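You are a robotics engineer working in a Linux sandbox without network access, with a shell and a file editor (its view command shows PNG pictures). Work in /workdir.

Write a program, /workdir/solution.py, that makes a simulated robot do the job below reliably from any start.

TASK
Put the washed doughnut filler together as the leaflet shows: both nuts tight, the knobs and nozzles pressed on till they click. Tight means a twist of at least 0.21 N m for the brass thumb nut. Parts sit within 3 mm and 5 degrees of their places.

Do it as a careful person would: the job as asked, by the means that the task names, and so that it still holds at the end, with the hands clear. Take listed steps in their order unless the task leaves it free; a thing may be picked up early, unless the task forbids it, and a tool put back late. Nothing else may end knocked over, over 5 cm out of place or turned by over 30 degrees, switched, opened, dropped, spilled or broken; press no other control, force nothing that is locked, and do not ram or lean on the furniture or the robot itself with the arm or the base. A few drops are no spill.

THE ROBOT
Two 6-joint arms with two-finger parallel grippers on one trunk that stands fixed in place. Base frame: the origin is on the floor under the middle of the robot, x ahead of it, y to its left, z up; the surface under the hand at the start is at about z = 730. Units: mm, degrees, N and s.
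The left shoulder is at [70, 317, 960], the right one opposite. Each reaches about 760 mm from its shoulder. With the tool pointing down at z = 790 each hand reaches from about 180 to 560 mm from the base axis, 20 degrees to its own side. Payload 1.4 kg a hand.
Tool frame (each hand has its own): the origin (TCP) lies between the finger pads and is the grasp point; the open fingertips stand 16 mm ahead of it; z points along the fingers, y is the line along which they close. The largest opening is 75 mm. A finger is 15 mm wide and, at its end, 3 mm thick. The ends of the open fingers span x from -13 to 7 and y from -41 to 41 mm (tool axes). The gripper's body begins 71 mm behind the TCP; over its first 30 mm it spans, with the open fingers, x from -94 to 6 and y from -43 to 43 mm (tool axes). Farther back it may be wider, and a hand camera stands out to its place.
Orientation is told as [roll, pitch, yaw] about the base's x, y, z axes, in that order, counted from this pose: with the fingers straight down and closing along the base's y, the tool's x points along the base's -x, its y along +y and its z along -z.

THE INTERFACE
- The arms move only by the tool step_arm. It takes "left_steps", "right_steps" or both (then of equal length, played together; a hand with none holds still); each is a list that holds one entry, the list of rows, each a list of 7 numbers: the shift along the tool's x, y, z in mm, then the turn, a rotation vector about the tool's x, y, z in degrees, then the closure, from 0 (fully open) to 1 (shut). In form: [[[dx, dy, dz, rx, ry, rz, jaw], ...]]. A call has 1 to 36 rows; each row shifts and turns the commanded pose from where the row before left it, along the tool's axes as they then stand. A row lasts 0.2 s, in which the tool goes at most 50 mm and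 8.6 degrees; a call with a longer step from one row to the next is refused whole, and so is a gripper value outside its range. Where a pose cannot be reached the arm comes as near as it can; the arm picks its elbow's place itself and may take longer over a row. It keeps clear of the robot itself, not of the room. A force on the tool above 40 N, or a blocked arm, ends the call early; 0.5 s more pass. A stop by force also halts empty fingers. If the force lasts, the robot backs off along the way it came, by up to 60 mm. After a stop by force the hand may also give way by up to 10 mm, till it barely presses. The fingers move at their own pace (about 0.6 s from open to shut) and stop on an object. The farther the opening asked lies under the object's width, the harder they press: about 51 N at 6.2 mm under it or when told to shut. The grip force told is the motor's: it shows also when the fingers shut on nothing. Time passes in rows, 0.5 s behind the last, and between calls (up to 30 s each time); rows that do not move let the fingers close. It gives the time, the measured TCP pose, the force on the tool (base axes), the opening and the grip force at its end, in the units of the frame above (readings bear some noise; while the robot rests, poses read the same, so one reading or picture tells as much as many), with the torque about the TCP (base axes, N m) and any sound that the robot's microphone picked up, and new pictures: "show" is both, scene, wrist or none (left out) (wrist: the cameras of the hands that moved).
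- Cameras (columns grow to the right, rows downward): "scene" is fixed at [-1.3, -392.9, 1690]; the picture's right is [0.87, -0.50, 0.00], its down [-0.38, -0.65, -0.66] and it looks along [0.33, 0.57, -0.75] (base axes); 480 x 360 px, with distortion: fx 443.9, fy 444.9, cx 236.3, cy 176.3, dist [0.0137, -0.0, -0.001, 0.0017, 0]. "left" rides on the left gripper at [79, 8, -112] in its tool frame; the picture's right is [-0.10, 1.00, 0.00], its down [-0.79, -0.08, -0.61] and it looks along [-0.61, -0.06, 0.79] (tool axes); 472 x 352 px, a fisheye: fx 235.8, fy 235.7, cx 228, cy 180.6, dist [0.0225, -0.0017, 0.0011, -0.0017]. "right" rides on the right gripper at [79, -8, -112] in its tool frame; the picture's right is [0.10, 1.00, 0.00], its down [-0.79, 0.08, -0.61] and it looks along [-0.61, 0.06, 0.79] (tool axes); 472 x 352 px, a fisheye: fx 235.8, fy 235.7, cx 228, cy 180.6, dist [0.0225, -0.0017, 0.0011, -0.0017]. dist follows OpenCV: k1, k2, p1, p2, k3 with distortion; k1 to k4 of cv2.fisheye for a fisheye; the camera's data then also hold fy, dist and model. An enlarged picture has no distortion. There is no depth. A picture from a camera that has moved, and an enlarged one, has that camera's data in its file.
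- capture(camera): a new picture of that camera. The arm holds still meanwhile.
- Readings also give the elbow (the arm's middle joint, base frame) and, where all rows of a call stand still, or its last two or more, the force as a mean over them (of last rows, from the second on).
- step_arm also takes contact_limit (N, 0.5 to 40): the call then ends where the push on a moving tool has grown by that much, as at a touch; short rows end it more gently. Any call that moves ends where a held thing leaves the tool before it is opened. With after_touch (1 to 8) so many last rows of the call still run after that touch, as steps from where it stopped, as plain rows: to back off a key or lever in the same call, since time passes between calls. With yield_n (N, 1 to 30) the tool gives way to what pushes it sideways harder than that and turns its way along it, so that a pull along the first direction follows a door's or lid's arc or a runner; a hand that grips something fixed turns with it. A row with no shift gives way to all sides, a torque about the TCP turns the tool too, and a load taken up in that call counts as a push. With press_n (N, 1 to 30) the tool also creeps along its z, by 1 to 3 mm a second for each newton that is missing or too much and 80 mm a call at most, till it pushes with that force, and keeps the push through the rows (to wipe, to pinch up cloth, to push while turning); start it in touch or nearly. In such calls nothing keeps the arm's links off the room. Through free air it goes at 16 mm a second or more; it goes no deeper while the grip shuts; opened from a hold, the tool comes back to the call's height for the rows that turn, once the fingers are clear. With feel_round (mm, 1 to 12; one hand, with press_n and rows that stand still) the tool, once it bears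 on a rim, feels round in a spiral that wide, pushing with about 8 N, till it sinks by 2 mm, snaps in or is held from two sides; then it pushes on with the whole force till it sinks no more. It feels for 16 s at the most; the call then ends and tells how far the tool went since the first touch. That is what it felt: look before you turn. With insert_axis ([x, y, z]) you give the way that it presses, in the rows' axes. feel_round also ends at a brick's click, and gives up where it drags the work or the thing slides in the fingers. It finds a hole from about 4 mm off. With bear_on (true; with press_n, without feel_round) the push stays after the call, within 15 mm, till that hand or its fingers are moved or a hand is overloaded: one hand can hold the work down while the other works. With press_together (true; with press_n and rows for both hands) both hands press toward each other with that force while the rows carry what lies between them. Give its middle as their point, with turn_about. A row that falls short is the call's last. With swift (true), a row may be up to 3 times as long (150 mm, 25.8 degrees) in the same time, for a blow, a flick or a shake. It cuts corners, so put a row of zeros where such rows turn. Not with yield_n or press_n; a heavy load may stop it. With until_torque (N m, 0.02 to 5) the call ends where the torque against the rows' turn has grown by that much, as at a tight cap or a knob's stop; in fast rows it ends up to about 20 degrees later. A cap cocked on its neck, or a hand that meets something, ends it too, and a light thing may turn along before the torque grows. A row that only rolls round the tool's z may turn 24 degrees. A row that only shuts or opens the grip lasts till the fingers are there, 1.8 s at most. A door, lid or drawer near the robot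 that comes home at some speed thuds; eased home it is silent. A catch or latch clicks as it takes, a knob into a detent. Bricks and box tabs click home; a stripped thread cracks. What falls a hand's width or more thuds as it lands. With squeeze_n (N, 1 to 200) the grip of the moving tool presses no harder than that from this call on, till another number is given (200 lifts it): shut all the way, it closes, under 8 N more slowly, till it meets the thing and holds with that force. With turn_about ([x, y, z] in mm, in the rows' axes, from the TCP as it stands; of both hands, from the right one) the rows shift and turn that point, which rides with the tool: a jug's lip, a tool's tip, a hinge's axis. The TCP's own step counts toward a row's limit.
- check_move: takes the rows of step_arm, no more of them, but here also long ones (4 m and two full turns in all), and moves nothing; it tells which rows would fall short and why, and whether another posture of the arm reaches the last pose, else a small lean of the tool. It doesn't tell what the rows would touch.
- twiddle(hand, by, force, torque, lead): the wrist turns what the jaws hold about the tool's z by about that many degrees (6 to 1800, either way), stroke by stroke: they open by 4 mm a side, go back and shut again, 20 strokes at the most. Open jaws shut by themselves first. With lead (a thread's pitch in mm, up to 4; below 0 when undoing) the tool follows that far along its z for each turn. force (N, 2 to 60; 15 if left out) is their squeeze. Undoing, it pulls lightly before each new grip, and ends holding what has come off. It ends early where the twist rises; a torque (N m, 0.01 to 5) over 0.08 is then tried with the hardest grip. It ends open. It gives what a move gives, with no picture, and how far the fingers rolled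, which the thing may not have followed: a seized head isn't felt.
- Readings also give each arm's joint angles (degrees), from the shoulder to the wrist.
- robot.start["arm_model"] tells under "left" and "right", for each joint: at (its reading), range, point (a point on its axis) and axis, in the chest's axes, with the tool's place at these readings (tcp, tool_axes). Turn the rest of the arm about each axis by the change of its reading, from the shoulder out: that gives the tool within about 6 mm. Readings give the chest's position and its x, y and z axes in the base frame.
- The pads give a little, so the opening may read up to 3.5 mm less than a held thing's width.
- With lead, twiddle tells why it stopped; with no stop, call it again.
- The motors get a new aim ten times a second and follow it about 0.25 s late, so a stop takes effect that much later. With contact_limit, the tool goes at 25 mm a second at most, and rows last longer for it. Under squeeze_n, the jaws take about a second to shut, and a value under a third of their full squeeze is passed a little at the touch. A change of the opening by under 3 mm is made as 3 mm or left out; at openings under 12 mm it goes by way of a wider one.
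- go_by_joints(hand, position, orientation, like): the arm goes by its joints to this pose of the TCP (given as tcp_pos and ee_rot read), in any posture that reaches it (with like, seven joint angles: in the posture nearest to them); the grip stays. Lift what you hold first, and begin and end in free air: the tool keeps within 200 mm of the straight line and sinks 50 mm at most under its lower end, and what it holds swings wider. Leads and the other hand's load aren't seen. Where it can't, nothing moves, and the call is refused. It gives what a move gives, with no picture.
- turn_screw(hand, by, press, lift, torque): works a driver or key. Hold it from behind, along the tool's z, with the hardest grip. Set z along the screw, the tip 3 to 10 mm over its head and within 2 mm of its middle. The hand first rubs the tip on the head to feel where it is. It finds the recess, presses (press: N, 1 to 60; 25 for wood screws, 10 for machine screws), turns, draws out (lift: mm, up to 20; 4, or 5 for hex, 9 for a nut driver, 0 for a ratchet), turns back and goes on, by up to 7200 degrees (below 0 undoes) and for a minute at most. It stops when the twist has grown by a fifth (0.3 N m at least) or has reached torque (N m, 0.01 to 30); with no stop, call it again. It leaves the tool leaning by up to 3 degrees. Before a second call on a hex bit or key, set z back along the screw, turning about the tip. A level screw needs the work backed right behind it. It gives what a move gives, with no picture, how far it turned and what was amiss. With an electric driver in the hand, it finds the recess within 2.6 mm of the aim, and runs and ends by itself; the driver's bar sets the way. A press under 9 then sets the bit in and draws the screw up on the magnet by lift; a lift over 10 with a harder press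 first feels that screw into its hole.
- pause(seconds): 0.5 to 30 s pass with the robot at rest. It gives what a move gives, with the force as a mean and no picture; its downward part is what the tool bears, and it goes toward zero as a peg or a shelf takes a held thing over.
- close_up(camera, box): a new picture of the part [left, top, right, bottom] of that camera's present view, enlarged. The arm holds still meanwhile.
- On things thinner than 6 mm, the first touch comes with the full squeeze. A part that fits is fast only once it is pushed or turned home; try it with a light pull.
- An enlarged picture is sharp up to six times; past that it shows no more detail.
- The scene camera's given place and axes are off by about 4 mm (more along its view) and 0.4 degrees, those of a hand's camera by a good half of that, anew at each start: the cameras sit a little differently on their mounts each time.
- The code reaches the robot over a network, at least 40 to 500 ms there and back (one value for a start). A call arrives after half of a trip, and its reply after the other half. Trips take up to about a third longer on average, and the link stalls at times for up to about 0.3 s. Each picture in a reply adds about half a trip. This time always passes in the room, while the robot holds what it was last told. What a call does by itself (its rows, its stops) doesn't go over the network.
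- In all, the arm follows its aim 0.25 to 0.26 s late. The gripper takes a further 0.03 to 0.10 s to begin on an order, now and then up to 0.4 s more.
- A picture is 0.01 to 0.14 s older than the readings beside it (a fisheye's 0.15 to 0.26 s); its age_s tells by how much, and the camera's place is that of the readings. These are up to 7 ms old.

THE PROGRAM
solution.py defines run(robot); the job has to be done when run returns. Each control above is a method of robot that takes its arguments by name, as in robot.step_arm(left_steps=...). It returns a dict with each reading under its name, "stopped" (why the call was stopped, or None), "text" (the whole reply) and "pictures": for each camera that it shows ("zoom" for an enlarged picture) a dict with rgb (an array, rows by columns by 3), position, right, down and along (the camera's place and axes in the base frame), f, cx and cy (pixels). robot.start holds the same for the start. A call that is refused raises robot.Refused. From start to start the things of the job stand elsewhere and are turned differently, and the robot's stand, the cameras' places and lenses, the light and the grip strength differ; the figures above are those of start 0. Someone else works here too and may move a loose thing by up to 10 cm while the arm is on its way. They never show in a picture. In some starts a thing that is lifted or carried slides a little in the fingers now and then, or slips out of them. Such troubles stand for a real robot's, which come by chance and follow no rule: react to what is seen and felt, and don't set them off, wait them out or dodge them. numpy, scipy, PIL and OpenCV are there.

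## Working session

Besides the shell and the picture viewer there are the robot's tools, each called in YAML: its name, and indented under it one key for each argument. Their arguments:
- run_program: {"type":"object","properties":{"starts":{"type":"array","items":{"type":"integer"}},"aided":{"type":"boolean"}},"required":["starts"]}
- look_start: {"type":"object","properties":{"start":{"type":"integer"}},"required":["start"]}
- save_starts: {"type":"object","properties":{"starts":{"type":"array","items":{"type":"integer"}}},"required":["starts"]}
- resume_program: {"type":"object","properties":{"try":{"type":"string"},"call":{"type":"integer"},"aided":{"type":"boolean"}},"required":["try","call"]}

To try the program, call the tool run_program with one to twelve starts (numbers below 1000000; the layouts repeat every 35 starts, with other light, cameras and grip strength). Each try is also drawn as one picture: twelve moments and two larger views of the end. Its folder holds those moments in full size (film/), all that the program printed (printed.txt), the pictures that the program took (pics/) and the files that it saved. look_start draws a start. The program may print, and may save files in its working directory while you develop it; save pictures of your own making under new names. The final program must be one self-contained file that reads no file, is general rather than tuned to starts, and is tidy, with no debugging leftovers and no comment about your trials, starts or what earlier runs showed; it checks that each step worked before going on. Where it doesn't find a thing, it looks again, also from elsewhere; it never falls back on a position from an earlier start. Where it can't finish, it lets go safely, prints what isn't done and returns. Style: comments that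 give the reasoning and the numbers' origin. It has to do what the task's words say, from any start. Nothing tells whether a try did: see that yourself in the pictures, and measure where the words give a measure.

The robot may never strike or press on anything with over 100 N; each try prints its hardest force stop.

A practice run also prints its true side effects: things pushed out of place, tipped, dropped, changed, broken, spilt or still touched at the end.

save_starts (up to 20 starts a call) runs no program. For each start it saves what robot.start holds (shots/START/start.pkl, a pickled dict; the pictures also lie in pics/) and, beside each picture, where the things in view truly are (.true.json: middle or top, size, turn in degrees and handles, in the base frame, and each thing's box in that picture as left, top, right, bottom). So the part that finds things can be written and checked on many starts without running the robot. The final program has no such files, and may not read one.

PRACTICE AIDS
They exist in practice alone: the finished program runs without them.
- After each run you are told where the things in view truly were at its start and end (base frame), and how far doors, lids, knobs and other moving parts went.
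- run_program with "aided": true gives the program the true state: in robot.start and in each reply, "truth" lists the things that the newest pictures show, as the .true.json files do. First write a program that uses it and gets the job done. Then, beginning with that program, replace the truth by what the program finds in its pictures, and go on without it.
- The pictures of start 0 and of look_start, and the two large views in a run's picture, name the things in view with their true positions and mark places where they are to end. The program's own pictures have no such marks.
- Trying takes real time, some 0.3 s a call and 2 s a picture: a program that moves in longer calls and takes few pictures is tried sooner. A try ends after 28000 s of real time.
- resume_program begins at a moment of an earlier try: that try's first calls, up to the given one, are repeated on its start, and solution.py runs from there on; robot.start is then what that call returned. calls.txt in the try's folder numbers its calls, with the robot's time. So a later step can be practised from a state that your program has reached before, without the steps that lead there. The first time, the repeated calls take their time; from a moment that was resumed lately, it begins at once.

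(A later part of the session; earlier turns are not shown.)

```bash
cd /workdir && ls && wc -l src/*.py dev/*.py && cat solution.py && cat tmp/sol_dev.py && cat dev/harness.py
```

```text
dev
lg
pics
runs
shots
solution.py
src
src_old1
start0
tmp
tools.py
    90 src/a_math.py
   147 src/b_shape.py
   177 src/c_parts.py
   134 src/d_view.py
   173 src/e_scene.py
   306 src/f_arm.py
   172 src/g_search.py
    61 src/h_grasp.py
   197 src/i_bench.py
   234 src/j_hands.py
   336 src/k_job.py
    92 dev/base.py
    27 dev/core.py
    43 dev/dims.py
    50 dev/dry.py
     2 dev/ed.py
    88 dev/fit0.py
    23 dev/fix0.py
   120 dev/harness.py
    22 dev/load.py
     6 dev/res.py
  2500 total
import sys; sys.path.insert(0,'/workdir/dev')
import harness as H
from harness import *
def body(job): print([p.kind.name for p in job.parts if p not in job.scene.things])
def run(robot): H.run(robot,body)
import sys; sys.path.insert(0,'/workdir/dev')
import harness as H
from harness import *
def body(job):
    for i,(name,seat,action) in enumerate(job.steps()):
        if i<getattr(job,'done',0): continue
        log('STEP',i,name); job.persist(seat,action); job.done=i+1
        checkpoint(job,'s%02d'%i)
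    job.park(job.left); log('ALL DONE'); print('all done')
def run(robot): H.run(robot,body)
"""Runs the sources with logging and checkpoints; resumes from a checkpoint when the robot starts mid-way."""
import os; os.environ['OMP_NUM_THREADS']='1'; os.environ['OPENBLAS_NUM_THREADS']='1'
import sys,glob,pickle,time,traceback,json,shutil
import numpy as np, cv2
cv2.setNumThreads(1)
np.set_printoptions(precision=2,suppress=True,linewidth=200)
T0=time.time()
def P(v,k): return v
for f in sorted(glob.glob('/workdir/src/*.py')): exec(compile(open(f).read(),f,'exec'))
G=dict(globals())
IDS={id(v):('g',k) for k,v in G.items() if isinstance(v,(Shape,Kind)) or k in('LEVEL','LEANING','SEATED','SUNK')}
for k,v in G.items():
    if isinstance(v,Kind): IDS[id(v.shape)]=('s',k)
S=type('S',(),dict(robot=None,job=None,n=0,f=None,pics=0,t=0))
class Pk(pickle.Pickler):
    def persistent_id(s,o):
        if isinstance(o,Rob): return ('r',0)
        if isinstance(o,Grasp):
            for k,v in G.items():
                if isinstance(v,Kind) and any(o is g for g in grasps_of(v)): return ('gr',(k,list(grasps_of(v)).index(o)))
        return IDS.get(id(o))
class Up(pickle.Unpickler):
    def persistent_load(s,p): return S.robot if p[0]=='r' else G[p[1]] if p[0]=='g' else grasps_of(G[p[1][0]])[p[1][1]] if p[0]=='gr' else G[p[1]].shape
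class Replay:
    """Gives back a run's replies in order, whatever is asked."""
    Refused=KeyError
    def __init__(s,d): s.f=open(d+'/log.pkl','rb'); s.start=s.next()[2]
    def next(s):
        n,k,r=pickle.load(s.f)
        for p in r['pictures'].values(): p['rgb']=cv2.imdecode(p['rgb'],1)
        return n,k,r
    def __getattr__(s,n):
        def f(**k):
            m,_,r=s.next(); assert m==n,(m,n); return r
        return f
def replay(d,ck=None):
    """A job on a replayed run, from its start or from a checkpoint of that same run."""
    d=glob.glob('/workdir/runs/'+d)[0]; rp=Replay(d); S.robot=Rob(rp); S.n=0
    if ck is None: S.job=Job(S.robot); return S.job
    job=restore(d+'/ck_%s.pkl'%ck); first=int(open(d+'/dev.log').readline().split()[0]) if rp.start.get('time_s',1)>0 else 0
    for _ in range(S.n-first): pickle.load(rp.f)
    return job
class Rob:
    def __init__(s,r):
        s.r=r; s.start=r.start; s.Refused=r.Refused; s.f=None if isinstance(r,Replay) else open('log.pkl','wb'); s.dump('start',{},r.start)
    def dump(s,n,k,r):
        if not s.f: return
        r=dict(r); r['pictures']={c:{**p,'rgb':cv2.imencode('.png',p['rgb'])[1]} for c,p in r.get('pictures',{}).items()}
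        pickle.dump((n,k,r),s.f); s.f.flush()
    def __getattr__(s,n):
        def f(**k):
            r=getattr(s.r,n)(**k); s.dump(n,k,r); S.n+=1; S.t=r.get('time_s',S.t)
            o={a:b for a,b in k.items() if not a.endswith('_steps') and a not in('camera','box','squeeze_n','position','orientation','hand','swift','until_torque')}
            if o or r.get('stopped'): log('  call',n,o,'STOP' if r.get('stopped') else '',r.get('stopped') or '',extra(r))
            elif n=='step_arm' and extra(r).split(' F=')[0].strip(' |'): log('  call',n,extra(r))
            return r
        return f
def extra(r):
    skip=('time_s','left_','right_','chest','left joints','right joints','stopped')
    h='left'
    return ' | '.join(l for l in r['text'].split('\n') if not l.startswith(skip))+(' F=%s T=%s w=%s'%(r.get(h+'_mean force',r.get(h+'_contact_force')),r.get(h+'_wrist_torque'),r.get(h+'_grip_width')) if 'time_s' in r else '')
def log(*a):
    if S.f: print('%4d %4.0f %3.0f %4.0f'%(S.n,S.t,time.process_time(),time.time()-T0),*a,file=S.f,flush=True)
    else: print(*a)
def overlay(view,scene,things,sc=2,im=None,col=(0,255,0)):
    if im is None:
        im=cv2.resize(view.image,None,fx=sc,fy=sc,interpolation=cv2.INTER_CUBIC); m=cv2.resize(view.clear,None,fx=sc,fy=sc,interpolation=0)==0; im[m]=im[m]*.8+[0,0,30]
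    if not things: return im
    sol=scene.solids(things)+[s for t in things for s in t.shape.solids_at(t.pose)]
    for t,m in zip(things,scene.samples(view,things,sol)):
        if not m.any(): continue
        p,tg=(a[m] for a in t.shape.outline(t.pose,view.eye)); u,al,ac=view.lines(p,tg)
        for a,b in zip(u,al):
            q=(a+.5)*sc-.5; cv2.line(im,tuple(np.round((q-1.2*b)*16).astype(int)),tuple(np.round((q+1.2*b)*16).astype(int)),col,1,cv2.LINE_AA,4)
    return im
def fmt(x):
    if isinstance(x,Frame): return '%s%s'%(x.kind.name if hasattr(x,'kind') else 'frame',fmt(x.pose))
    if isinstance(x,np.ndarray) and x.shape==(4,4): return '(%.1f,%.1f,%.1f|z %.2f,%.2f,%.2f|x %.2f,%.2f,%.2f)'%(*place_of(x),*x[:3,2],*x[:3,0])
    if isinstance(x,(float,np.floating)): return '%.2f'%x
    if isinstance(x,(list,tuple)): return '['+' '.join(fmt(y) for y in x)+']'
    if isinstance(x,(dict,View)): return ''
    return str(x)
def snap(view,things,tag=''):
    if not S.f: return
    os.makedirs('ov',exist_ok=True)
    cv2.imwrite('ov/%04d%s.jpg'%(S.n,tag),overlay(view,S.job.scene,things,1.5)[...,::-1],[1,88])
def note(what,*a):
    if what=='look':
        arm,view,things,m,e=a; snap(view,things); log('  look',arm.side[0],'f%d'%view.focal[0],'%.2f of %d'%(m/(e+1e-9),e)); return
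    if what=='inspect':
        snap(a[-1],[Frame(None,a[2],None,a[0].shape)],'i'); log(what,a[0].kind.name,fmt(a[1]),fmt(a[2])); return
    if what=='refit':
        snap(a[-1],[a[0]],'r'); log('  refit',fmt(a[0]),fmt(a[1])); return
    if what=='view': snap(a[0],a[1],'v'); return
    log(what,*[fmt(x) for x in a])
def checkpoint(job,name):
    for v in job.views: v.maps={}
    views=job.views
    if name!='prepared': job.views=[]
    with open('ck_%s.pkl'%name,'wb') as f: Pk(f).dump((S.n,job))
    job.views=views
    r=job.left.reply
    json.dump([S.n,S.t,r['left_tcp_pos']],open('ck_%s.json'%name,'w'))
    log('CHECKPOINT',name,'call',S.n)
def upgrade(job):
    for a in job.left,job.right:
        if not hasattr(a,'chance'): a.chance=np.random.default_rng(0)
def restore(path):
    S.n,job=Up(open(path,'rb')).load(); S.job=job; upgrade(job); return job
def run(robot,body):
    S.robot=robot=Rob(robot); S.f=open('dev.log','w'); job=None
    if robot.start.get('time_s',1)>0:
        want=json.load(open('/workdir/dev/resume.json')); start=os.getcwd().split('start')[-1].split('_')[0]
        job=restore(want[start]); log('resumed',want[start])
    try:
        if job is None:
            job=S.job=Job(robot); job.prepare(); checkpoint(job,'prepared')
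        body(job)
    except Exception:
        log(traceback.format_exc()); print(traceback.format_exc()[-400:])
```

```bash
cd /workdir && cat src/k_job.py
```

```text
# ---------------------------------------------------------------------------------------------
# The job
# ---------------------------------------------------------------------------------------------
PITCH = 1.25          # of the studs' M8 thread
NUT_START = 150.8     # a nut's middle where its thread meets the stud's
NUT_TIGHT = 143.0     # and where it stands on the plate


def leaflet_seats():
    """The leaflet's steps, in its order. Heights are those of the parts' middles."""
    def row(kind, ys, z, *numbers):
        return [Seat(kind, shift((0, y, z)), *numbers) for y in ys]
    # The fingers do not fit into a valve seat, so a ball is let go at its mouth. A nozzle holds
    # on by itself 5 mm before its click, which is as near as the hand may come to the plate.
    return (row(BALL, ROW, 56, 34, 0, 26) + row(BARREL, ROW, 97, 8, 5) + row(PLATE, [0], 129, 29, 6)
            + row(NUT, STUDS, NUT_START, 8, 3) + row(PISTON, ROW, 130.3, 64, 10) + row(BAR, [0], 172.2, 24, 6)
            + row(KNOB, ROW, 191, 11.5, 2)
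            + [Seat(NOZZLE, shift((-71.5, y, 50.6)) @ turn(Y, -90), 16.5, 6, 5) for y in ROW])


class Job(Hands):
    def __init__(self, robot):
        super().__init__(robot)
        self.seats = leaflet_seats()
        self.nuts = [seat for seat in self.seats if seat.kind is NUT]

    def park(self, arm):
        """Hold an empty hand high up and to its own side."""
        side = np.sign(arm.shoulder[1])
        arm.travel(arm.chain(joints_of(tool_at(arm, 25 * side, 260, 1000, 0), arm.shoulder))[-1])

    def prepare(self):
        self.left.relax()
        self.right.relax()
        self.park(self.right)
        self.find_fixtures()
        for _ in range(2):
            if any(self.lost(kind) for kind in KINDS):
                self.find_parts(KINDS)

    # ----- Choosing what to take, and how
    def loose(self, kind):
        placed = [seat.part for seat in self.seats]
        return [part for part in self.parts if part.kind is kind and part in self.scene.things and part not in placed]

    def resting_places(self, part, shunned=None):
        """The empty holders, and the clearest spots of the bench with each way the part can lie."""
        kind, to_body = part.kind, inverse(self.body.pose)
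        solids = self.scene.solids([part]) + STAND.solids
        raised = [solid for solid in solids if place_of(solid[0])[2] > BENCH]
        rests = []    # pose, depth and cost
        if kind in (NOZZLE, PISTON) and not shunned:
            rests = [(pose, 14 * (kind is PISTON), 0) for pose in self.holders(kind)]
        places = apply(self.body.pose, lattice(range(-130, 260, 15), range(-420, 500, 15), [0]))
        if shunned:
            places = places[norm(places - place_of(shunned.pose)) > 190]
        room = gap(raised, places + 10 * Z, 150) - np.abs(norm((places - self.left.shoulder)[:, :2]) - 340) / 3
        for i in peaks(room + 30, places, 4, 100):
            for rest in kind.rests[:3 if kind in (BARREL, NUT, KNOB, NOZZLE) else 1]:
                lies = kind.is_round and abs(rest[2, 2]) < 0.5    # and so it may roll
                for yaw in range(0, 360, 30) if lies else [0] if kind.is_round else range(0, 180, 30):
                    pose = shift(places[i] + kind.height(rest) * Z) @ turn(Z, yaw) @ rest
                    if gap(raised, apply(pose, kind.shape.hull)).min() > 12:
                        rests.append((pose, 0, 1 + 2 * lies))
        return [Seat(kind, shift(place_of(local)), depth, 3 * (depth > 0), 0, shift(-place_of(local)) @ local, cost)
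                for local, depth, cost in ((to_body @ pose, depth, cost) for pose, depth, cost in rests)]

    def taking(self, arm, part, pose=None, without=(), limit=np.inf):
        """What it costs to take a part with each of its grasps that costs under a limit, and the tool poses."""
        grasps = grasps_of(part.kind)
        extra, solids = np.array([grasp.cost for grasp in grasps]), self.scene.solids([part, *without])
        costs, tools = efforts(arm, part.kind, grasps, part.pose if pose is None else pose, part.kind.lift, solids, extra < limit)
        return costs + extra, tools

    def plan(self, parts, seat, whim, shunned=None):
        """The cheapest first move of one of these parts to the seat: (arm, part, grasp, tool, where to).

        Without a seat, the part is to be put down away from the shunned one. A whim adds chance
        to the costs, so that a step that went wrong is tried another way.
        """
        grasps, plans = grasps_of(parts[0].kind), [(np.inf,)]
        extra = np.array([grasp.cost for grasp in grasps])
        seating = self.seat_efforts(self.left, parts[0], seat, grasps)[0] if seat else 0
        # The usual ways are tried first: (arm, by way of a resting place, dearest grasp, good enough).
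        for arm, staged, limit, enough in ((self.left, False, 3, 8), (self.left, True, 3, 14), (self.left, False, 99, 14),
                                           (self.left, True, 99, 20), (self.right, True, 99, np.inf)):
            for part in parts if seat or staged else []:
                taking, tools = self.taking(arm, part, limit=limit)
                taking += whim * (self.chance.random(len(grasps)) + self.chance.random())
                if seat and self.is_in(part, seat):    # it only needs pressing home
                    taking -= 20
                    seating = self.seat_efforts(self.left, part, seat, grasps)[0]
                for place in self.resting_places(part, shunned) if staged and np.isfinite(taking).any() else [seat]:
                    first, then = taking + seating, 0
                    if place is not seat:
                        first = taking + self.seat_efforts(arm, part, place, grasps, np.isfinite(taking))[0]
                        wanted = np.isfinite(seating) & (extra < 3) & (first.min() + 2 + place.cost < min(plans)[0])
                        then = 2 + place.cost + (extra + self.seat_efforts(self.left, part, place, grasps, wanted)[0] + seating).min()
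                    best = first.argmin()
                    plans.append((first[best] + then, len(plans), arm, part, grasps[best], tools[best], place))
            cost, *plan = min(plans)
            if cost < enough + 2 * whim:
                note("plan", plan[1].side, staged, cost, plan[2], plan[3].pose, self.above(plan[5], 0))
                return plan[1:]

    def find_again(self, parts, holes=()):
        """Look afresh for parts that have gone astray: near where they were last, then all over the bench."""
        for part in parts:
            self.views = []
            for middle, radius in [(place_of(part.pose), 140)] * (part.parent is not None) + [(None, np.inf)]:
                if part not in self.scene.things:
                    self.find_parts([part.kind], middle, radius, holes)

    def take(self, arm, part, grasp, tool, seat=None):
        """Grip a part and lift it, unless it is in its seat already."""
        is_in = seat and self.is_in(part, seat)
        if arm is self.right:
            self.park(self.left)
        self.pick(arm, part, grasp, tool, SUNK if is_in else part.lie)
        if not is_in:
            arm.glide(shift(part.kind.lift) @ arm.hand.pose)

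    def transfer(self, parts, seat, whim, shunned=None):
        """Bring one of these parts to a seat, or else aside, whatever has to be done first. Gives the part."""
        for _ in range(8):
            plan = self.plan(parts, seat, whim, shunned)
            if not plan:
                self.make_room(parts, whim, shunned)
                continue
            arm, part, grasp, tool, place = plan
            self.take(arm, part, grasp, tool, seat)
            self.put(arm, place)
            if place is not seat:
                self.confirm(arm, part, LEVEL)
            if arm is self.right:
                self.park(arm)
            if place is seat or not seat:
                return part
        raise Mishap(f"no {parts[0].kind.name} comes to lie as needed")

    # ----- Parts that the hand cannot get at
    def make_room(self, parts, whim, shunned):
        """Put aside one loose part that is in the way of these. If none is, push one of them into the open."""
        options = []
        for part in parts:
            others = [other for kind in KINDS for other in self.loose(kind) if other not in (part, shunned)]
            others = sorted((other for other in others if norm(place_of(other.pose) - place_of(part.pose)) < 260),
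                            key=lambda other: -norm(place_of(other.pose) - place_of(part.pose)))
            least = self.taking(self.left, part, without=others)[0].min()
            for other in others if np.isfinite(least) else []:   # leave as many as may stay
                rest = [one for one in others if one is not other]
                if self.taking(self.left, part, without=rest)[0].min() < least + 3:
                    others = rest
            if others and np.isfinite(least):
                options.append((len(others), len(options), others[-1], part))
        note("room", [(option[0], option[2]) for option in options])
        if options:
            self.transfer([min(options)[2]], None, whim, min(options)[3])
        else:
            self.sweep(parts[self.chance.integers(len(parts))])

    def plan_push(self, part, poker, grasps):
        """The shortest push that brings a part into the open: its way, each grasp's cost, and the tool poses."""
        solids, middle = self.scene.solids([part, poker]), place_of(part.pose)
        raised = [solid for solid in solids if place_of(solid[0])[2] > BENCH]
        hull, plans = apply(part.pose, part.shape.hull), []
        for far in 30, 55, 80, 105, 130:
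            for way in circle(24):
                track = np.linspace(0, far, far // 8)[:, None, None] * way
                # The piston stands 5 mm behind the part, with its foot 4 mm over the part's.
                start = middle - (((middle - hull) @ way).max() + 5 + poker.kind.size[0] / 2) * way
                start = shift(start + (4 + poker.kind.size[2] / 2 - part.kind.height(part.pose)) * Z)
                if ((gap(raised, hull + track) > gap(raised, hull, 3) - 1).all()
                        and gap(raised, apply(start, poker.shape.hull) + track[:6]).min() > 3):
                    costs, tools = efforts(self.left, poker.kind, grasps, start, 40 * way, solids)
                    if np.isfinite(costs.min()):
                        then = self.taking(self.left, part, shift(far * way) @ part.pose, [poker], 3)[0].min()
                        plans.append((then + costs.min() + far / 25, len(plans), way, costs, tools))
            if plans and min(plans)[0] < 6 + far / 15:
                break
        if not plans or not np.isfinite(min(plans)[0]):
            raise Mishap(f"the {part.kind.name} lies where it cannot be got at")
        note("push", min(plans)[0], far, min(plans)[2])
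        return min(plans)[2:]

    def sweep(self, part):
        """Push a part out of a nook, behind the hopper above all, with a piston as a longer finger."""
        arm, grasps = self.left, grasps_of(PISTON)
        options = [(*self.taking(arm, poker), poker) for poker in self.loose(PISTON) if poker is not part]
        if not options:
            raise Mishap(f"the {part.kind.name} lies where it cannot be got at")
        costs, tools, poker = min(options, key=lambda option: option[0].min())
        costs += self.plan_push(part, poker, grasps)[1]
        if not np.isfinite(costs.min()):
            raise Mishap("no piston can be taken")
        self.take(arm, poker, grasps[costs.argmin()], tools[costs.argmin()])
        for _ in range(6):
            way, _, (tool,) = self.plan_push(part, poker, [poker.grasp])
            arm.travel(shift(25 * Z) @ tool)
            self.look(arm)
            arm.settle(tool, 1.5)
            # Round on round, the part would slip aside on a longer push. Going slowly lets no ball run on.
            arm.glide(shift(35 * way) @ tool, 2)
            arm.glide(shift(28 * way + 25 * Z) @ tool)
            self.scene.set_down(part, shift(30 * way) @ part.pose, LEVEL)
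            self.scene.lose(part)
            self.find_again([part])
            if part not in self.scene.things or self.taking(arm, part, limit=3)[0].min() < 8:
                break
        self.clear_hand(arm)

    # ----- One step of the leaflet
    def fill(self, seat, whim):
        """One part of one step of the leaflet."""
        astray = [part for part in self.parts if part not in self.scene.things and (part.parent or part.kind is seat.kind)]
        self.find_again(astray, [self.above(seat, 0)] if seat.force else [])
        if not self.loose(seat.kind):
            raise Mishap(f"no {seat.kind.name} is to be seen")
        half_on = [part for part in self.loose(seat.kind) if part.kind is NOZZLE and self.is_in(part, seat)]
        part = half_on[0] if half_on else self.transfer(self.loose(seat.kind), seat, whim)
        if part.kind is NOZZLE and seat.needs_click:
            self.confirm(self.left, part, SUNK)
            note("half on", self.offset(part, seat), self.skew(part, seat))
            if not self.is_in(part, seat):
                raise Mishap("the nozzle is not on its spigot")
            self.prod(self.left, part, seat)
            if not seat.needs_click:
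                self.scene.set_down(part, self.above(seat, 0), SUNK)
        self.check(seat, part)

    def check(self, seat, part):
        """Look at a part that has just been put in its seat, and take it as done if it sits well."""
        arm, scene = self.left, self.scene
        if part.kind is BALL:   # it shows only as a red spot at the bottom of its seat
            self.look(arm)
            top = place_of(part.pose) + 8 * Z + 3 * circle(8)
            redness = self.picture(arm, top).tint(top, RED).mean()
            note("ball", redness)
            if redness < 0.3:
                scene.lose(part)
                raise Mishap("the ball is not in its seat")
        else:
            self.confirm(arm, part, SUNK)
            note("placed", self.offset(part, seat), self.skew(part, seat))
            *off, height = self.offset(part, seat)
            if norm(off) > 3 or height > 2.8 or self.skew(part, seat) > 5:
                raise Mishap(f"the {part.kind.name} does not sit right")
            if seat.needs_click:
                raise Mishap(f"the {part.kind.name} has not clicked")
        scene.set_down(part, self.above(seat, 0), (0.4, 0.4, 0.4, 0.3, 0.3, 0.3))
        seat.part = part

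    def clear_hand(self, arm, seat=None):
        """Put down what the hand holds, drawing it out first if it is partly in the seat."""
        part = arm.load
        if part and seat and norm(self.offset(part, seat)[:2]) < 15:
            arm.glide(self.aim(arm, self.above(seat, max(seat.depth + 16, self.offset(part, seat)[2]))))
        if part:
            part.grasp = Grasp(inverse(part.local), part.grasp.width, part.grasp.opening)
            places = self.resting_places(part)
            costs = [place.cost + self.seat_efforts(arm, part, place, [part.grasp])[0][0] for place in places]
            self.put(arm, places[np.argmin(costs)])

    # ----- The nuts
    def over_nut(self, seat, rolls, heights):
        """Tool poses in line with a nut's stud, rolled clockwise. The pads then span the nut's rim."""
        mouth = self.mouth(seat)
        facing = np.degrees(np.arctan2(*(place_of(mouth) - self.left.shoulder)[1::-1])) - turn_of(mouth)[2]
        return mouth @ shift(np.multiply.outer(np.add(heights, 12), Z)) @ turn(Z, facing - rolls) @ DOWN @ shift(2 * X)

    def half_turns(self, seat, most, twist=None):
        """Turn a nut down by half turns: lightly, or with the hardest grip till it takes a twist."""
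        arm, nut, rolls = self.left, seat.part, np.linspace(-90, 90, 19)
        arm.grip(42)
        arm.travel(self.over_nut(seat, -90, self.offset(nut, seat)[2] + 25))
        self.look(arm)
        self.look(arm, apply(nut.pose, nut.shape.hull))
        try:
            for count in range(most):
                height = self.offset(nut, seat)[2]
                if count:
                    arm.follow(arm.readings_for(self.over_nut(seat, rolls[::-1], height)), 100, swift=True)
                arm.settle(self.over_nut(seat, -90, height), 1.3, 2)
                arm.grip(0, 200 if twist else 12)
                if not 23 < arm.opening < 31:
                    raise Mishap("the fingers missed the nut")
                lowest = NUT_TIGHT - NUT_START
                aims = arm.readings_for(self.over_nut(seat, rolls, np.maximum(height - (rolls + 90) / 360 * PITCH, lowest)))
                aims += arm.sag() + arm.give(-1.5 * Z, place_of(nut.pose))    # a light push starts the thread
                if not twist:
                    arm.steer(aims, 100, swift=True, until_torque=0.25)
                elif self.twist(aims, twist):
                    return
                self.scene.set_down(nut, self.above(seat, max(height - PITCH / 2, lowest)), (0.3, 0.3, 0.1, 0.3, 0.3, 0))
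                arm.grip(42)
            if twist:
                raise Mishap("the nut does not get tight")
        finally:
            self.back_off(arm, 42)

    def twist(self, aims, wanted):
        """Roll the gripped nut through these aims in small steps, till it takes the wanted twist."""
        arm, at, felt = self.left, 0.0, 0.0
        while at < len(aims) - 1:
            at = min(at + (1.2 if felt < 0.15 else 0.6), len(aims) - 1)    # 12 or 6 degrees
            arm.steer([np.array([np.interp(at, range(len(aims)), angles) for angles in aims.T])], 20)
            # The last joint's spring tells the twist, less 0.9 degrees of friction; so does its motor.
            felt = (STIFFNESS[5] * (arm.joints[5] - arm.aims[5] - 0.9) + arm.reply["left_wrist_torque"][2]) / 2
            note("twist", at, felt, arm.aims[5] - arm.joints[5], arm.reply["left_wrist_torque"][2], arm.opening)
            if felt > wanted:
                return True

    def steps(self):
        """The steps of the job in order, as (what it is, its seat, what to call with a whim)."""
        for seat in self.seats:
            yield f"put on a {seat.kind.name}", seat, functools.partial(self.fill, seat)
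            if seat is self.nuts[-1]:
                # One nut alone would lever the plate up, so both are first run down to 1 mm over it.
                for nut in self.nuts:
                    yield "run a nut down", nut, lambda whim, nut=nut: self.half_turns(nut, round(
                        (self.offset(nut.part, nut)[2] + NUT_START - NUT_TIGHT - 1) / (PITCH / 2)))
                # 0.21 N m are asked; the grip turns over the nut's corners at about 0.5.
                for nut, twist in zip(self.nuts + self.nuts[:1], (0.2, 0.36, 0.36)):
                    yield "tighten a nut", nut, lambda whim, nut=nut, twist=twist: self.half_turns(nut, 14, twist)

    def persist(self, seat, action, tries=6):
        """Do a step, and again another way as long as it goes wrong."""
        for count in range(tries):
            try:
                for arm in self.left, self.right:
                    self.clear_hand(arm, seat)
                return action(2.0 * count)
            except Mishap as mishap:
                note("MISHAP", mishap)
                if count == tries - 1:
                    raise
```

```bash
cd /workdir && cat src/i_bench.py src/j_hands.py
```

```text
# ---------------------------------------------------------------------------------------------
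# Looking round the bench
# ---------------------------------------------------------------------------------------------
def tool_at(arm, azimuth, radius, height, tilt, yaw=0.0):
    """A pose told round the arm's shoulder: tilt leans the fingertips away from it."""
    place = shift(np.stack(np.broadcast_arrays(radius, 0, height), -1))
    return shift(arm.shoulder * [1, 1, 0]) @ turn(Z, azimuth) @ place @ turn(Y, -tilt) @ turn(Z, yaw) @ DOWN


class Bench:
    """What is known of the bench, and the ways of finding out more."""

    def __init__(self, robot):
        self.scene = scene = Scene()
        self.left, self.right = (Arm(robot, scene, side) for side in ("left", "right"))
        self.body = scene.anchor
        self.deep_tray, self.flat_tray, self.leaflet, self.room = (
            scene.add(None, np.eye(4), [0] * 6, shape) for shape in (DEEP_TRAY, FLAT_TRAY, LEAFLET, ROOM))
        self.parts = [self.new_part(kind) for kind in [BALL] * 3 + [NUT] * 2 + [BARREL] * 3]
        self.trays = (self.deep_tray, DEEP_TRAY_HOLDS), (self.flat_tray, FLAT_TRAY_HOLDS)
        for tray, holds in self.trays:
            self.parts += [self.new_part(kind, tray, local) for kind, local in holds]
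        self.views, self.chance = [], np.random.default_rng(0)

    def new_part(self, kind, parent=None, local=np.eye(4)):
        part = self.scene.add(parent, local, SEATED, kind.shape)
        part.kind, part.lie = kind, LEVEL
        return part

    def picture(self, arm, points=None):
        """A view from the arm's camera: the whole of it, or enlarged round these points."""
        if points is None:
            picture = arm.robot.capture(camera=arm.side)["pictures"][arm.side]
        else:
            arm.lens.pose = arm.camera.pose
            pixels = arm.lens.project(points)
            half = np.clip(np.ptp(pixels, axis=0).max() / 2 + 15, 50, 150)
            middle = np.clip((pixels.min(0) + pixels.max(0)) / 2, half + 1, [471 - half, 351 - half])
            box = [int(v) for v in (*(middle - half), *(middle + half))]
            picture = arm.robot.close_up(camera=arm.side, box=box)["pictures"]["zoom"]
        if arm.white is None:   # the first picture, over the bench, shows how the camera sits on the hand
            view = View(picture, arm.camera, arm.blinds(True))
            self.scene.fit(arm.fingers, [view], 8, 10, self.scene.first_guess(arm.fingers, view))
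            arm.white = view.white
        return View(picture, arm.camera, arm.blinds(), arm.white)

    def look(self, arm, points=None, without=()):
        """Take a picture and correct the scene by it. Gives the view."""
        scene, view = self.scene, self.picture(arm, points)
        things = [thing for thing in scene.things if thing is not self.leaflet and thing not in without]
        before = scene.save()
        guess = scene.first_guess([thing for thing in things if thing is not arm.load], view) if points is None else None
        matched, expected = sum(scene.fit(things, [view], 6, 4 if points is None else 7, guess).values())
        note("look", arm, view, things, matched, expected)
        if matched < 0.25 * expected:   # a true match finds half of the edges or more
            scene.restore(before)
            view.pose = arm.camera.pose
        return view

    def keep(self, view):
        """Keep a view for searching."""
        self.views.append(self.scene.kept(view, self.scene.things))

    def find_fixtures(self):
        """Look down from high up, to the front and to either side, till all four are found."""
        scene, arm = self.scene, self.left
        wanted = [(self.body, (280, 540), (120, 380)), (self.deep_tray, (180, 480), (400, 640)),
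                  (self.flat_tray, (240, 560), (-200, 80))]
        for azimuth, radius, tilt in ((25, 320, 0), (0, 320, 0), (-30, 320, 0), (-30, 380, 18), (-5, 380, 18),
                                      (30, 380, 18), (15, 280, 0), (-15, 280, 0), (40, 340, 8), (-40, 340, 8)):
            arm.follow([joints_of(tool_at(arm, azimuth, radius, 990, tilt), arm.shoulder)], 38)
            was_lost = self.body not in scene.things
            view = self.look(arm) if scene.things else self.picture(arm)
            for fixture, xs, ys in wanted:
                if fixture not in scene.things:
                    held = [part for part in self.parts if part.parent is fixture]
                    find_fixture(scene, [view], [fixture] + held, xs, ys)
            if self.body not in scene.things:
                continue
            if was_lost:
                scene.reset(self.room, self.body, np.eye(4), (5, 1, 0.3, 0, 0, 0.7))
                scene.things.append(self.room)
            self.keep(view)
            if len(self.views) >= 3 and all(fixture in scene.things for fixture, _, _ in wanted):
                x, y, _ = apply(self.body.pose, 230 * X[None])[0]    # the leaflet stands behind the filler
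                find_fixture(scene, self.views, [self.leaflet], (x - 60, x + 60), (y - 140, y + 140), 0.28)
            if self.leaflet in scene.things:
                self.views = [scene.kept(view, scene.things) for view in self.views]
                return
        raise Mishap("the filler, its trays or its leaflet are not to be seen")

    def vantages(self, arm):
        """Tool poses to look from, well clear of what is known and above anything that is not."""
        poses = tool_at(arm, *lattice(range(-60, 81, 14), range(230, 600, 70), (860, 920, 980),
                                      (-12, 8, 28), (-85, 0, 85)).T)
        joints = arm.readings_for(poses)
        clear = arm.gaps(np.nan_to_num(joints), 75, self.scene.solids([arm.load]), True).min(1) > 19
        return poses[clear & (arm.spare(joints) > 5) & (joints[:, 2] < 58)]    # bent more, it nears the trunk

    def sights(self, arm, cameras, points):
        """How well each camera pose shows each point: 1 from 250 mm, less from farther off."""
        solids = self.scene.solids([part for part in self.parts if part.kind is BALL])
        merit = np.zeros((len(cameras), len(points)))
        for row, arm.lens.pose in zip(merit, cameras):
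            row[:] = arm.lens.shows(points) * (250 / norm(points - arm.lens.eye).clip(250)) ** 2
            row[row > 0] *= in_sight(solids, points[row > 0], arm.lens.eye)
        return merit

    def places(self, step, middle=None, radius=np.inf):
        """A lattice of places on the bench, as far as the arms reach."""
        places = apply(self.body.pose, lattice(np.arange(-220, 290, step), np.arange(-440, 520, step), [0]))
        return places if middle is None else places[norm((places - middle)[:, :2]) < radius]

    def scan(self, places, most):
        """Take the views that add most to what the kept ones show of these places."""
        arm, solids = self.left, self.scene.solids()
        points = np.column_stack([places[:, :2], floor_at(solids, places) + 12])
        points = points[gap(solids, points, 12) > 8]
        poses = self.vantages(arm)
        poses = self.chance.permutation(poses)[:300]
        merits = self.sights(arm, poses @ arm.camera.local, points).clip(max=0.6)
        need = 1.2 - self.sights(arm, np.reshape([view.pose for view in self.views], (-1, 4, 4)), points).clip(max=0.6).sum(0)
        chosen = []
        while len(chosen) < most:
            gains = (merits * need.clip(0) ** 2).sum(1)
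            gains[chosen] = 0
            if gains.max() < 0.5:
                break
            chosen.append(np.argmax(gains))
            need -= merits[chosen[-1]]
        note("scan", len(points), len(chosen), (need > 0.6).mean(), (need > 1.1).mean())
        joints = list(arm.readings_for(poses[chosen])) if chosen else []
        while joints:
            nearest = joints.pop(np.argmin(norm((joints - arm.joints) * [2, 2, 2, 1, 1, 0.7])))
            arm.travel(arm.chain(nearest)[-1])
            self.keep(self.look(arm))

    def inspect(self, part, guesses):
        """Go close, and keep the guess (pose, doubt) that an enlarged view bears out, if any."""
        scene, middle = self.scene, place_of(guesses[0][0])
        arm = self.left
        poses = self.vantages(arm)
        cameras = poses @ arm.camera.local
        around = middle + 0.5 * part.kind.size.min() * np.array([X, -X, Y, -Y, Z])
        slant = angle(place_of(cameras) - middle, Z)
        merit = self.sights(arm, cameras, around).mean(1) * np.exp(-((slant - 35) / 50) ** 2)
        merit *= np.exp(-(angle(cameras[:, :3, 2], middle - place_of(cameras)) / 60) ** 2)
        arm.travel(poses[np.argmax(merit - norm(place_of(poses) - place_of(arm.hand.pose)) / 3000)])
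        wide = self.look(arm)
        close = self.picture(arm, middle + 0.6 * part.kind.size.max() * np.vstack([np.eye(3), -np.eye(3)]))
        views = [scene.kept(view, scene.things) for view in (wide, close)]
        results = []
        for pose, doubt in guesses:
            settle(scene, part, pose, doubt, self.views[-12:] + views[:1])
            score = settle(scene, part, part.pose, doubt, views[1:], 6)
            results.append((score * (0.85 if doubt is LEANING else 1), part.pose, doubt))
        score, pose, doubt = max(results, key=lambda result: result[0])
        note("inspect", part, [r[0] for r in results], pose, views[1])
        self.views.append(views[0])
        if score > PLAIN:
            scene.set_down(part, pose, doubt)
            part.lie = doubt
        return score > PLAIN

    def holders(self, kind):
        """The poses of the trays' empty holders for such a part."""
        poses = [tray.pose @ local for tray, holds in self.trays for held, local in holds if held is kind]
        return [pose for pose in poses if gap(self.scene.solids(), place_of(pose)) > 0]

    def search(self, parts, places, holes):
        """Search the kept views for these parts, all of one kind, and inspect what turns up."""
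        scene = self.scene
        found = [(settle(scene, parts[0], pose, SUNK, self.views), parts[0].pose, SUNK) for pose in holes]
        found += find_part(scene, parts[0], self.views, places, 20)
        found.sort(key=lambda item: -item[0])
        for _ in range(len(parts) + 3):
            if not parts or not found or found[0][0] < 0.08:
                break
            near = [norm(place_of(pose) - place_of(found[0][1])) < 0.8 * parts[0].kind.size.min() for _, pose, _ in found]
            if self.inspect(parts[0], [item[1:] for item, is_near in zip(found, near) if is_near][:4]):
                scene.things.append(parts.pop(0))
                self.views = [scene.kept(view, scene.things[-1:]) for view in self.views]
            found = [item for item, is_near in zip(found, near) if not is_near]

    def lost(self, kind):
        return [part for part in self.parts if part.kind is kind and part not in self.scene.things]

    def find_parts(self, kinds, middle=None, radius=np.inf, holes=()):
        """Look for the parts of these kinds whose place is not known, also in the given holes."""
        self.scan(self.places(25, middle, radius), 12)
        for view in self.views:
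            view.pose = view.camera.pose
        for kind in kinds:
            if self.lost(kind):
                self.search(self.lost(kind), self.places(4, middle, radius), [*holes, *self.holders(kind)])


# ---------------------------------------------------------------------------------------------
# Taking parts and putting them in their places
# ---------------------------------------------------------------------------------------------
IN_HAND = (2, 0.3, 2, 0.5, 3, 0.5)   # between the pads a part may slide and pitch, but little else


class Seat:
    """A place for a part, in the body's frame, with z as the way out.

    The part goes in by `depth`, is slid on with up to `force`, and is let go `short` of its place.
    A resting place is a seat without any of these, where the part may lie any way up.
    """

    def __init__(self, kind, local, depth=0.0, force=0.0, short=0.0, attitude=np.eye(4), cost=0):
        self.kind, self.local, self.attitude, self.cost = kind, local, attitude, cost
        self.depth, self.force, self.short = depth, force, short
        self.part, self.needs_click = None, kind in (KNOB, NOZZLE)


class Hands(Bench):
    def mouth(self, seat):
        return self.body.pose @ seat.local

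    def above(self, seat, height, off=(0, 0)):
        """The pose of a part at a height over its seat."""
        return self.mouth(seat) @ shift((*off, height)) @ seat.attitude

    def offset(self, part, seat):
        """Where a part is, counted from its seat."""
        return place_of(inverse(self.mouth(seat)) @ part.pose)

    def skew(self, part, seat):
        goal = self.above(seat, 0)
        return norm(turn_of(inverse(self.spun_like(part, goal)) @ part.pose))

    def is_in(self, part, seat):
        """Whether a part has gone into its seat, if not all the way."""
        *off, height = self.offset(part, seat)
        return seat.force and norm(off) < 4 and height < seat.depth - 3 and self.skew(part, seat) < 8

    @staticmethod
    def spun_like(part, goal):
        """Of all poses that look like the goal, the one that the part comes to by the least turn."""
        pose = part.pose
        if part.kind is BALL:
            wanted = pose.copy()
        elif part.kind.is_round:
            wanted = swing(pose[:3, 2], goal[:3, 2]) @ pose
        else:
            wanted = min(goal @ part.kind.spins, key=lambda spun: norm(turn_of(inverse(spun) @ pose)))
        wanted[:3, 3] = place_of(goal)
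        return wanted

    def aim(self, arm, goal):
        """The tool pose that brings the held part to a pose."""
        return self.spun_like(arm.load, goal) @ inverse(arm.load.local)

    def seat_efforts(self, arm, part, seat, grasps, wanted=True):
        way_out = (seat.depth - seat.short + 12) * self.mouth(seat)[:3, 2]
        return efforts(arm, part.kind, grasps, self.above(seat, seat.short), way_out, self.scene.solids([part]), wanted)

    def refit(self, part, doubt, views, starts):
        """Fit a part from each of these poses in its parent, and keep the likeliest. Gives its likeness."""
        scene, results = self.scene, []
        before = scene.save()
        for local in starts:
            scene.reset(part, part.parent, local, doubt)
            samples = scene.fit([part], views, 6, 5)[part][1]
            # The first start is the expected pose: another has to match some five samples more.
            results.append((likeness(scene, part, views), (0.02 + 5 / (samples + 1)) * (not results), scene.save()))
            scene.restore(before)
        score, _, state = max(results, key=lambda result: result[0] + result[1])
        scene.restore(state)
        for view in views:
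            view.pose = view.camera.pose
        note("refit", part, [r[0] for r in results], views[-1])
        return score

    def confirm(self, arm, part, doubt):
        """Look at a part from where the hand is, and fit it anew. If it is not there, it is lost."""
        scene, pose = self.scene, part.pose
        around = apply(pose, 1.2 * part.shape.hull)
        views = [self.look(arm, without=[part]), self.look(arm, around, [part])]
        scene.set_down(part, part.pose, doubt)
        steps = [0 * X, *(4 * (circle(4) if doubt is not SUNK else np.array([Z, -Z]) @ part.local[:3, :3].T))]
        if self.refit(part, doubt, views, shift(steps) @ part.local) < PLAIN:
            scene.lose(part)
            raise Mishap(f"the {part.kind.name} is not where it was")

    def pick(self, arm, part, grasp, tool, doubt):
        """Go to a part, see just where it is, and grip it."""
        arm.grip(grasp.opening)
        arm.travel(tool @ shift(-BACK_OFF * Z))
        self.confirm(arm, part, doubt)
        spins = part.pose @ part.kind.spins @ grasp.pose
        planned, tool = tool, spins[np.argmin(norm(turn_of(inverse(spins) @ tool)))]
        room = arm.gaps(arm.readings_for(tool), grasp.opening, self.scene.solids([part])).min()
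        note("pick", part, tool, twist_between(planned, tool, place_of(tool)), room)
        if room < -1:
            raise Mishap(f"the {part.kind.name} lies otherwise than it seemed")
        arm.settle(tool @ shift(-25 * Z), 3)
        try:
            arm.settle(tool, 1.3)
            arm.grip(0)
            note("gripped", arm.opening, grasp.width)
            if not -min(5, 0.6 * grasp.width) < arm.opening - grasp.width < 2.5:
                raise Mishap(f"the fingers missed the {part.kind.name}")
        except Mishap:
            self.back_off(arm, max(grasp.opening, arm.opening + 8))
            raise
        arm.load, part.grasp, part.gripped = part, grasp, arm.opening
        self.scene.reset(part, arm.hand, inverse(grasp.pose), IN_HAND)

    def back_off(self, arm, opening):
        """End any push, open the fingers, and draw them back."""
        arm.steer([arm.joints + arm.sag()], 10, 0)
        arm.grip(opening)
        arm.glide(arm.hand.pose @ shift(-BACK_OFF * Z))

    def look_close(self, arm, seat, slides=()):
        """An enlarged look at the held part and its seat. The part may have slid by these twists."""
        part = arm.load
        poses = np.array([part.pose, self.above(seat, seat.depth / 2)])
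        view = self.look(arm, apply(poses, part.shape.hull).reshape(-1, 3), [part])
        return self.refit(part, IN_HAND, [view], nudge(part.local, np.array([[0] * 6, *slides], float), 8 * Z))

    def bring(self, arm, seat):
        """Carry the held part to just before its seat, and see how it lies in the fingers."""
        part = arm.load
        costs, tools = self.seat_efforts(arm, part, seat, [part.grasp])
        if not np.isfinite(costs[0]):
            raise Mishap(f"the {part.kind.name} cannot be brought there as it is held")
        arm.travel(shift((seat.depth - seat.short + 16) * self.mouth(seat)[:3, 2]) @ tools[0])
        self.look(arm, without=[part])
        slides = [sign * np.array(twist) for sign in (1, -1) for twist in
                  ((4, 0, 0, 0, 0, 0), (0, 0, 4, 0, 0, 0), (0, 0, 8, 0, 0, 0), (0, 0, 0, 0, 8, 0))]
        self.look_close(arm, seat, slides)
        arm.glide(self.aim(arm, self.above(seat, seat.depth + 7)), 8)
        self.look_close(arm, seat, slides[:2] + slides[4:6])
        goal = self.aim(arm, self.above(seat, seat.short))
        room = arm.gaps(arm.readings_for(goal), arm.opening, self.scene.solids([part])).min()
        note("inhand", twist_between(inverse(part.grasp.pose), part.local, place_of(part.local)), room)
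        if room < -1.5:
            raise Mishap(f"the {part.kind.name} has slid too far in the fingers")

    def lean(self, arm, tool, force, point, pace):
        """Send the tool to a pose, and have it push on from there with a force at a point."""
        goal, onward = arm.readings_for(np.array([tool, shift(4 * unit(force)) @ tool]))
        arm.steer([goal + arm.sag() + (3 * (onward - goal)).clip(-FRICTION, FRICTION) + arm.give(force, point)], pace)

    def push(self, arm, seat, height, force, pace=4, off=(0, 0)):
        """Push the held part toward a height over its seat. Gives the height that it gets to."""
        inward = -self.mouth(seat)[:3, 2]
        tip = place_of(arm.load.pose) + seat.kind.size[2] / 2 * inward
        self.lean(arm, self.aim(arm, self.above(seat, height, off)), force * inward, tip, pace)
        return self.offset(arm.load, seat)[2]

    def enter(self, arm, seat):
        """Tap the held part lightly on its seat's mouth, at and round the aim, till it goes in."""
        for count, off in enumerate([0 * X] * 2 + [*(1.3 * circle(4)), 0 * X, *(2.4 * circle(6))]):
            if count in (2, 6):
                self.look_close(arm, seat)
            arm.settle(self.aim(arm, self.above(seat, seat.depth + 2.5, off[:2])), 0.8, 3)
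            hover = self.offset(arm.load, seat)
            height = self.push(arm, seat, seat.depth - 4, 1.5, off=off[:2])
            note("tap", off, hover, self.offset(arm.load, seat), arm.reply["left_contact_force"])
            if height < seat.depth - 3.5:
                return
            arm.glide(self.aim(arm, self.above(seat, seat.depth + 6)))
        raise Mishap(f"the {seat.kind.name} does not go in")

    def slide(self, arm, seat):
        """Push the held part on, harder whenever it stops, up to the seat's force."""
        force, height = 2, self.offset(arm.load, seat)[2]
        while True:
            before, height = height, self.push(arm, seat, max(height - 10, min(height, seat.short) - 1), force, 6)
            note("slide", force, self.offset(arm.load, seat), self.skew(arm.load, seat), arm.reply["left_contact_force"])
            if before - height < 3 or height < -3:
                if force >= seat.force:
                    return
                force = min(force + 4, seat.force)

    def click(self, arm, seat, point):
        """Thrust at a part that the hand bears on, till it clicks. That takes some 15 N."""
        clicks = arm.clicks
        for force in 13, 17, 21:
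            if arm.clicks == clicks:
                arm.thrust(-force * self.mouth(seat)[:3, 2], point)
                note("thrust", force, arm.clicks - clicks, arm.hand.pose)
        seat.needs_click = arm.clicks == clicks

    def prod(self, arm, part, seat):
        """Click a nozzle home with the flat back of a finger, where a grip has no room to do it."""
        inward, pose = -self.mouth(seat)[:3, 2], self.above(seat, self.offset(part, seat)[2])
        costs, tools = efforts(arm, part.kind, PRODS, pose, -12 * inward, self.scene.solids([part]))
        if not np.isfinite(costs.min()):
            raise Mishap("there is no room to push the nozzle")
        tool, tip = tools[costs.argmin()], place_of(pose) - part.kind.size[2] / 2 * inward
        note("prod", costs, tool)
        arm.grip(0, 20)
        arm.travel(shift(-12 * inward) @ tool @ shift(-25 * Z))
        self.look(arm)
        arm.settle(shift(-6 * inward) @ tool, 2)
        try:
            self.lean(arm, tool, 3 * inward, tip, 6)
            touch = twist_between(tool, arm.hand.pose, tip)[:3]
            note("touch", touch)
            if touch @ inward > 9:
                raise Mishap("the finger missed the nozzle")
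            self.click(arm, seat, tip)
        finally:
            arm.glide(shift(-12 * inward) @ tool)
            arm.glide(shift(-12 * inward) @ tool @ shift(-25 * Z))

    def put(self, arm, seat):
        """Put the held part in a seat and let go of it."""
        part = arm.load
        if not self.is_in(part, seat):
            self.bring(arm, seat)
            if seat.force:
                self.enter(arm, seat)
        if seat.force:
            self.slide(arm, seat)
            if part.kind is KNOB and seat.needs_click:
                self.click(arm, seat, place_of(part.pose))
        else:
            arm.settle(self.aim(arm, self.above(seat, seat.short or 2.5)), 1.5)
            if not seat.short:   # till the bench takes its weight
                self.push(arm, seat, -0.5, part.kind.weight + 0.3)
        self.scene.set_down(part, self.above(seat, seat.short * (part.kind is not BALL)), SUNK)
        arm.load, part.lie = None, LEVEL
        self.back_off(arm, part.grasp.opening)
```

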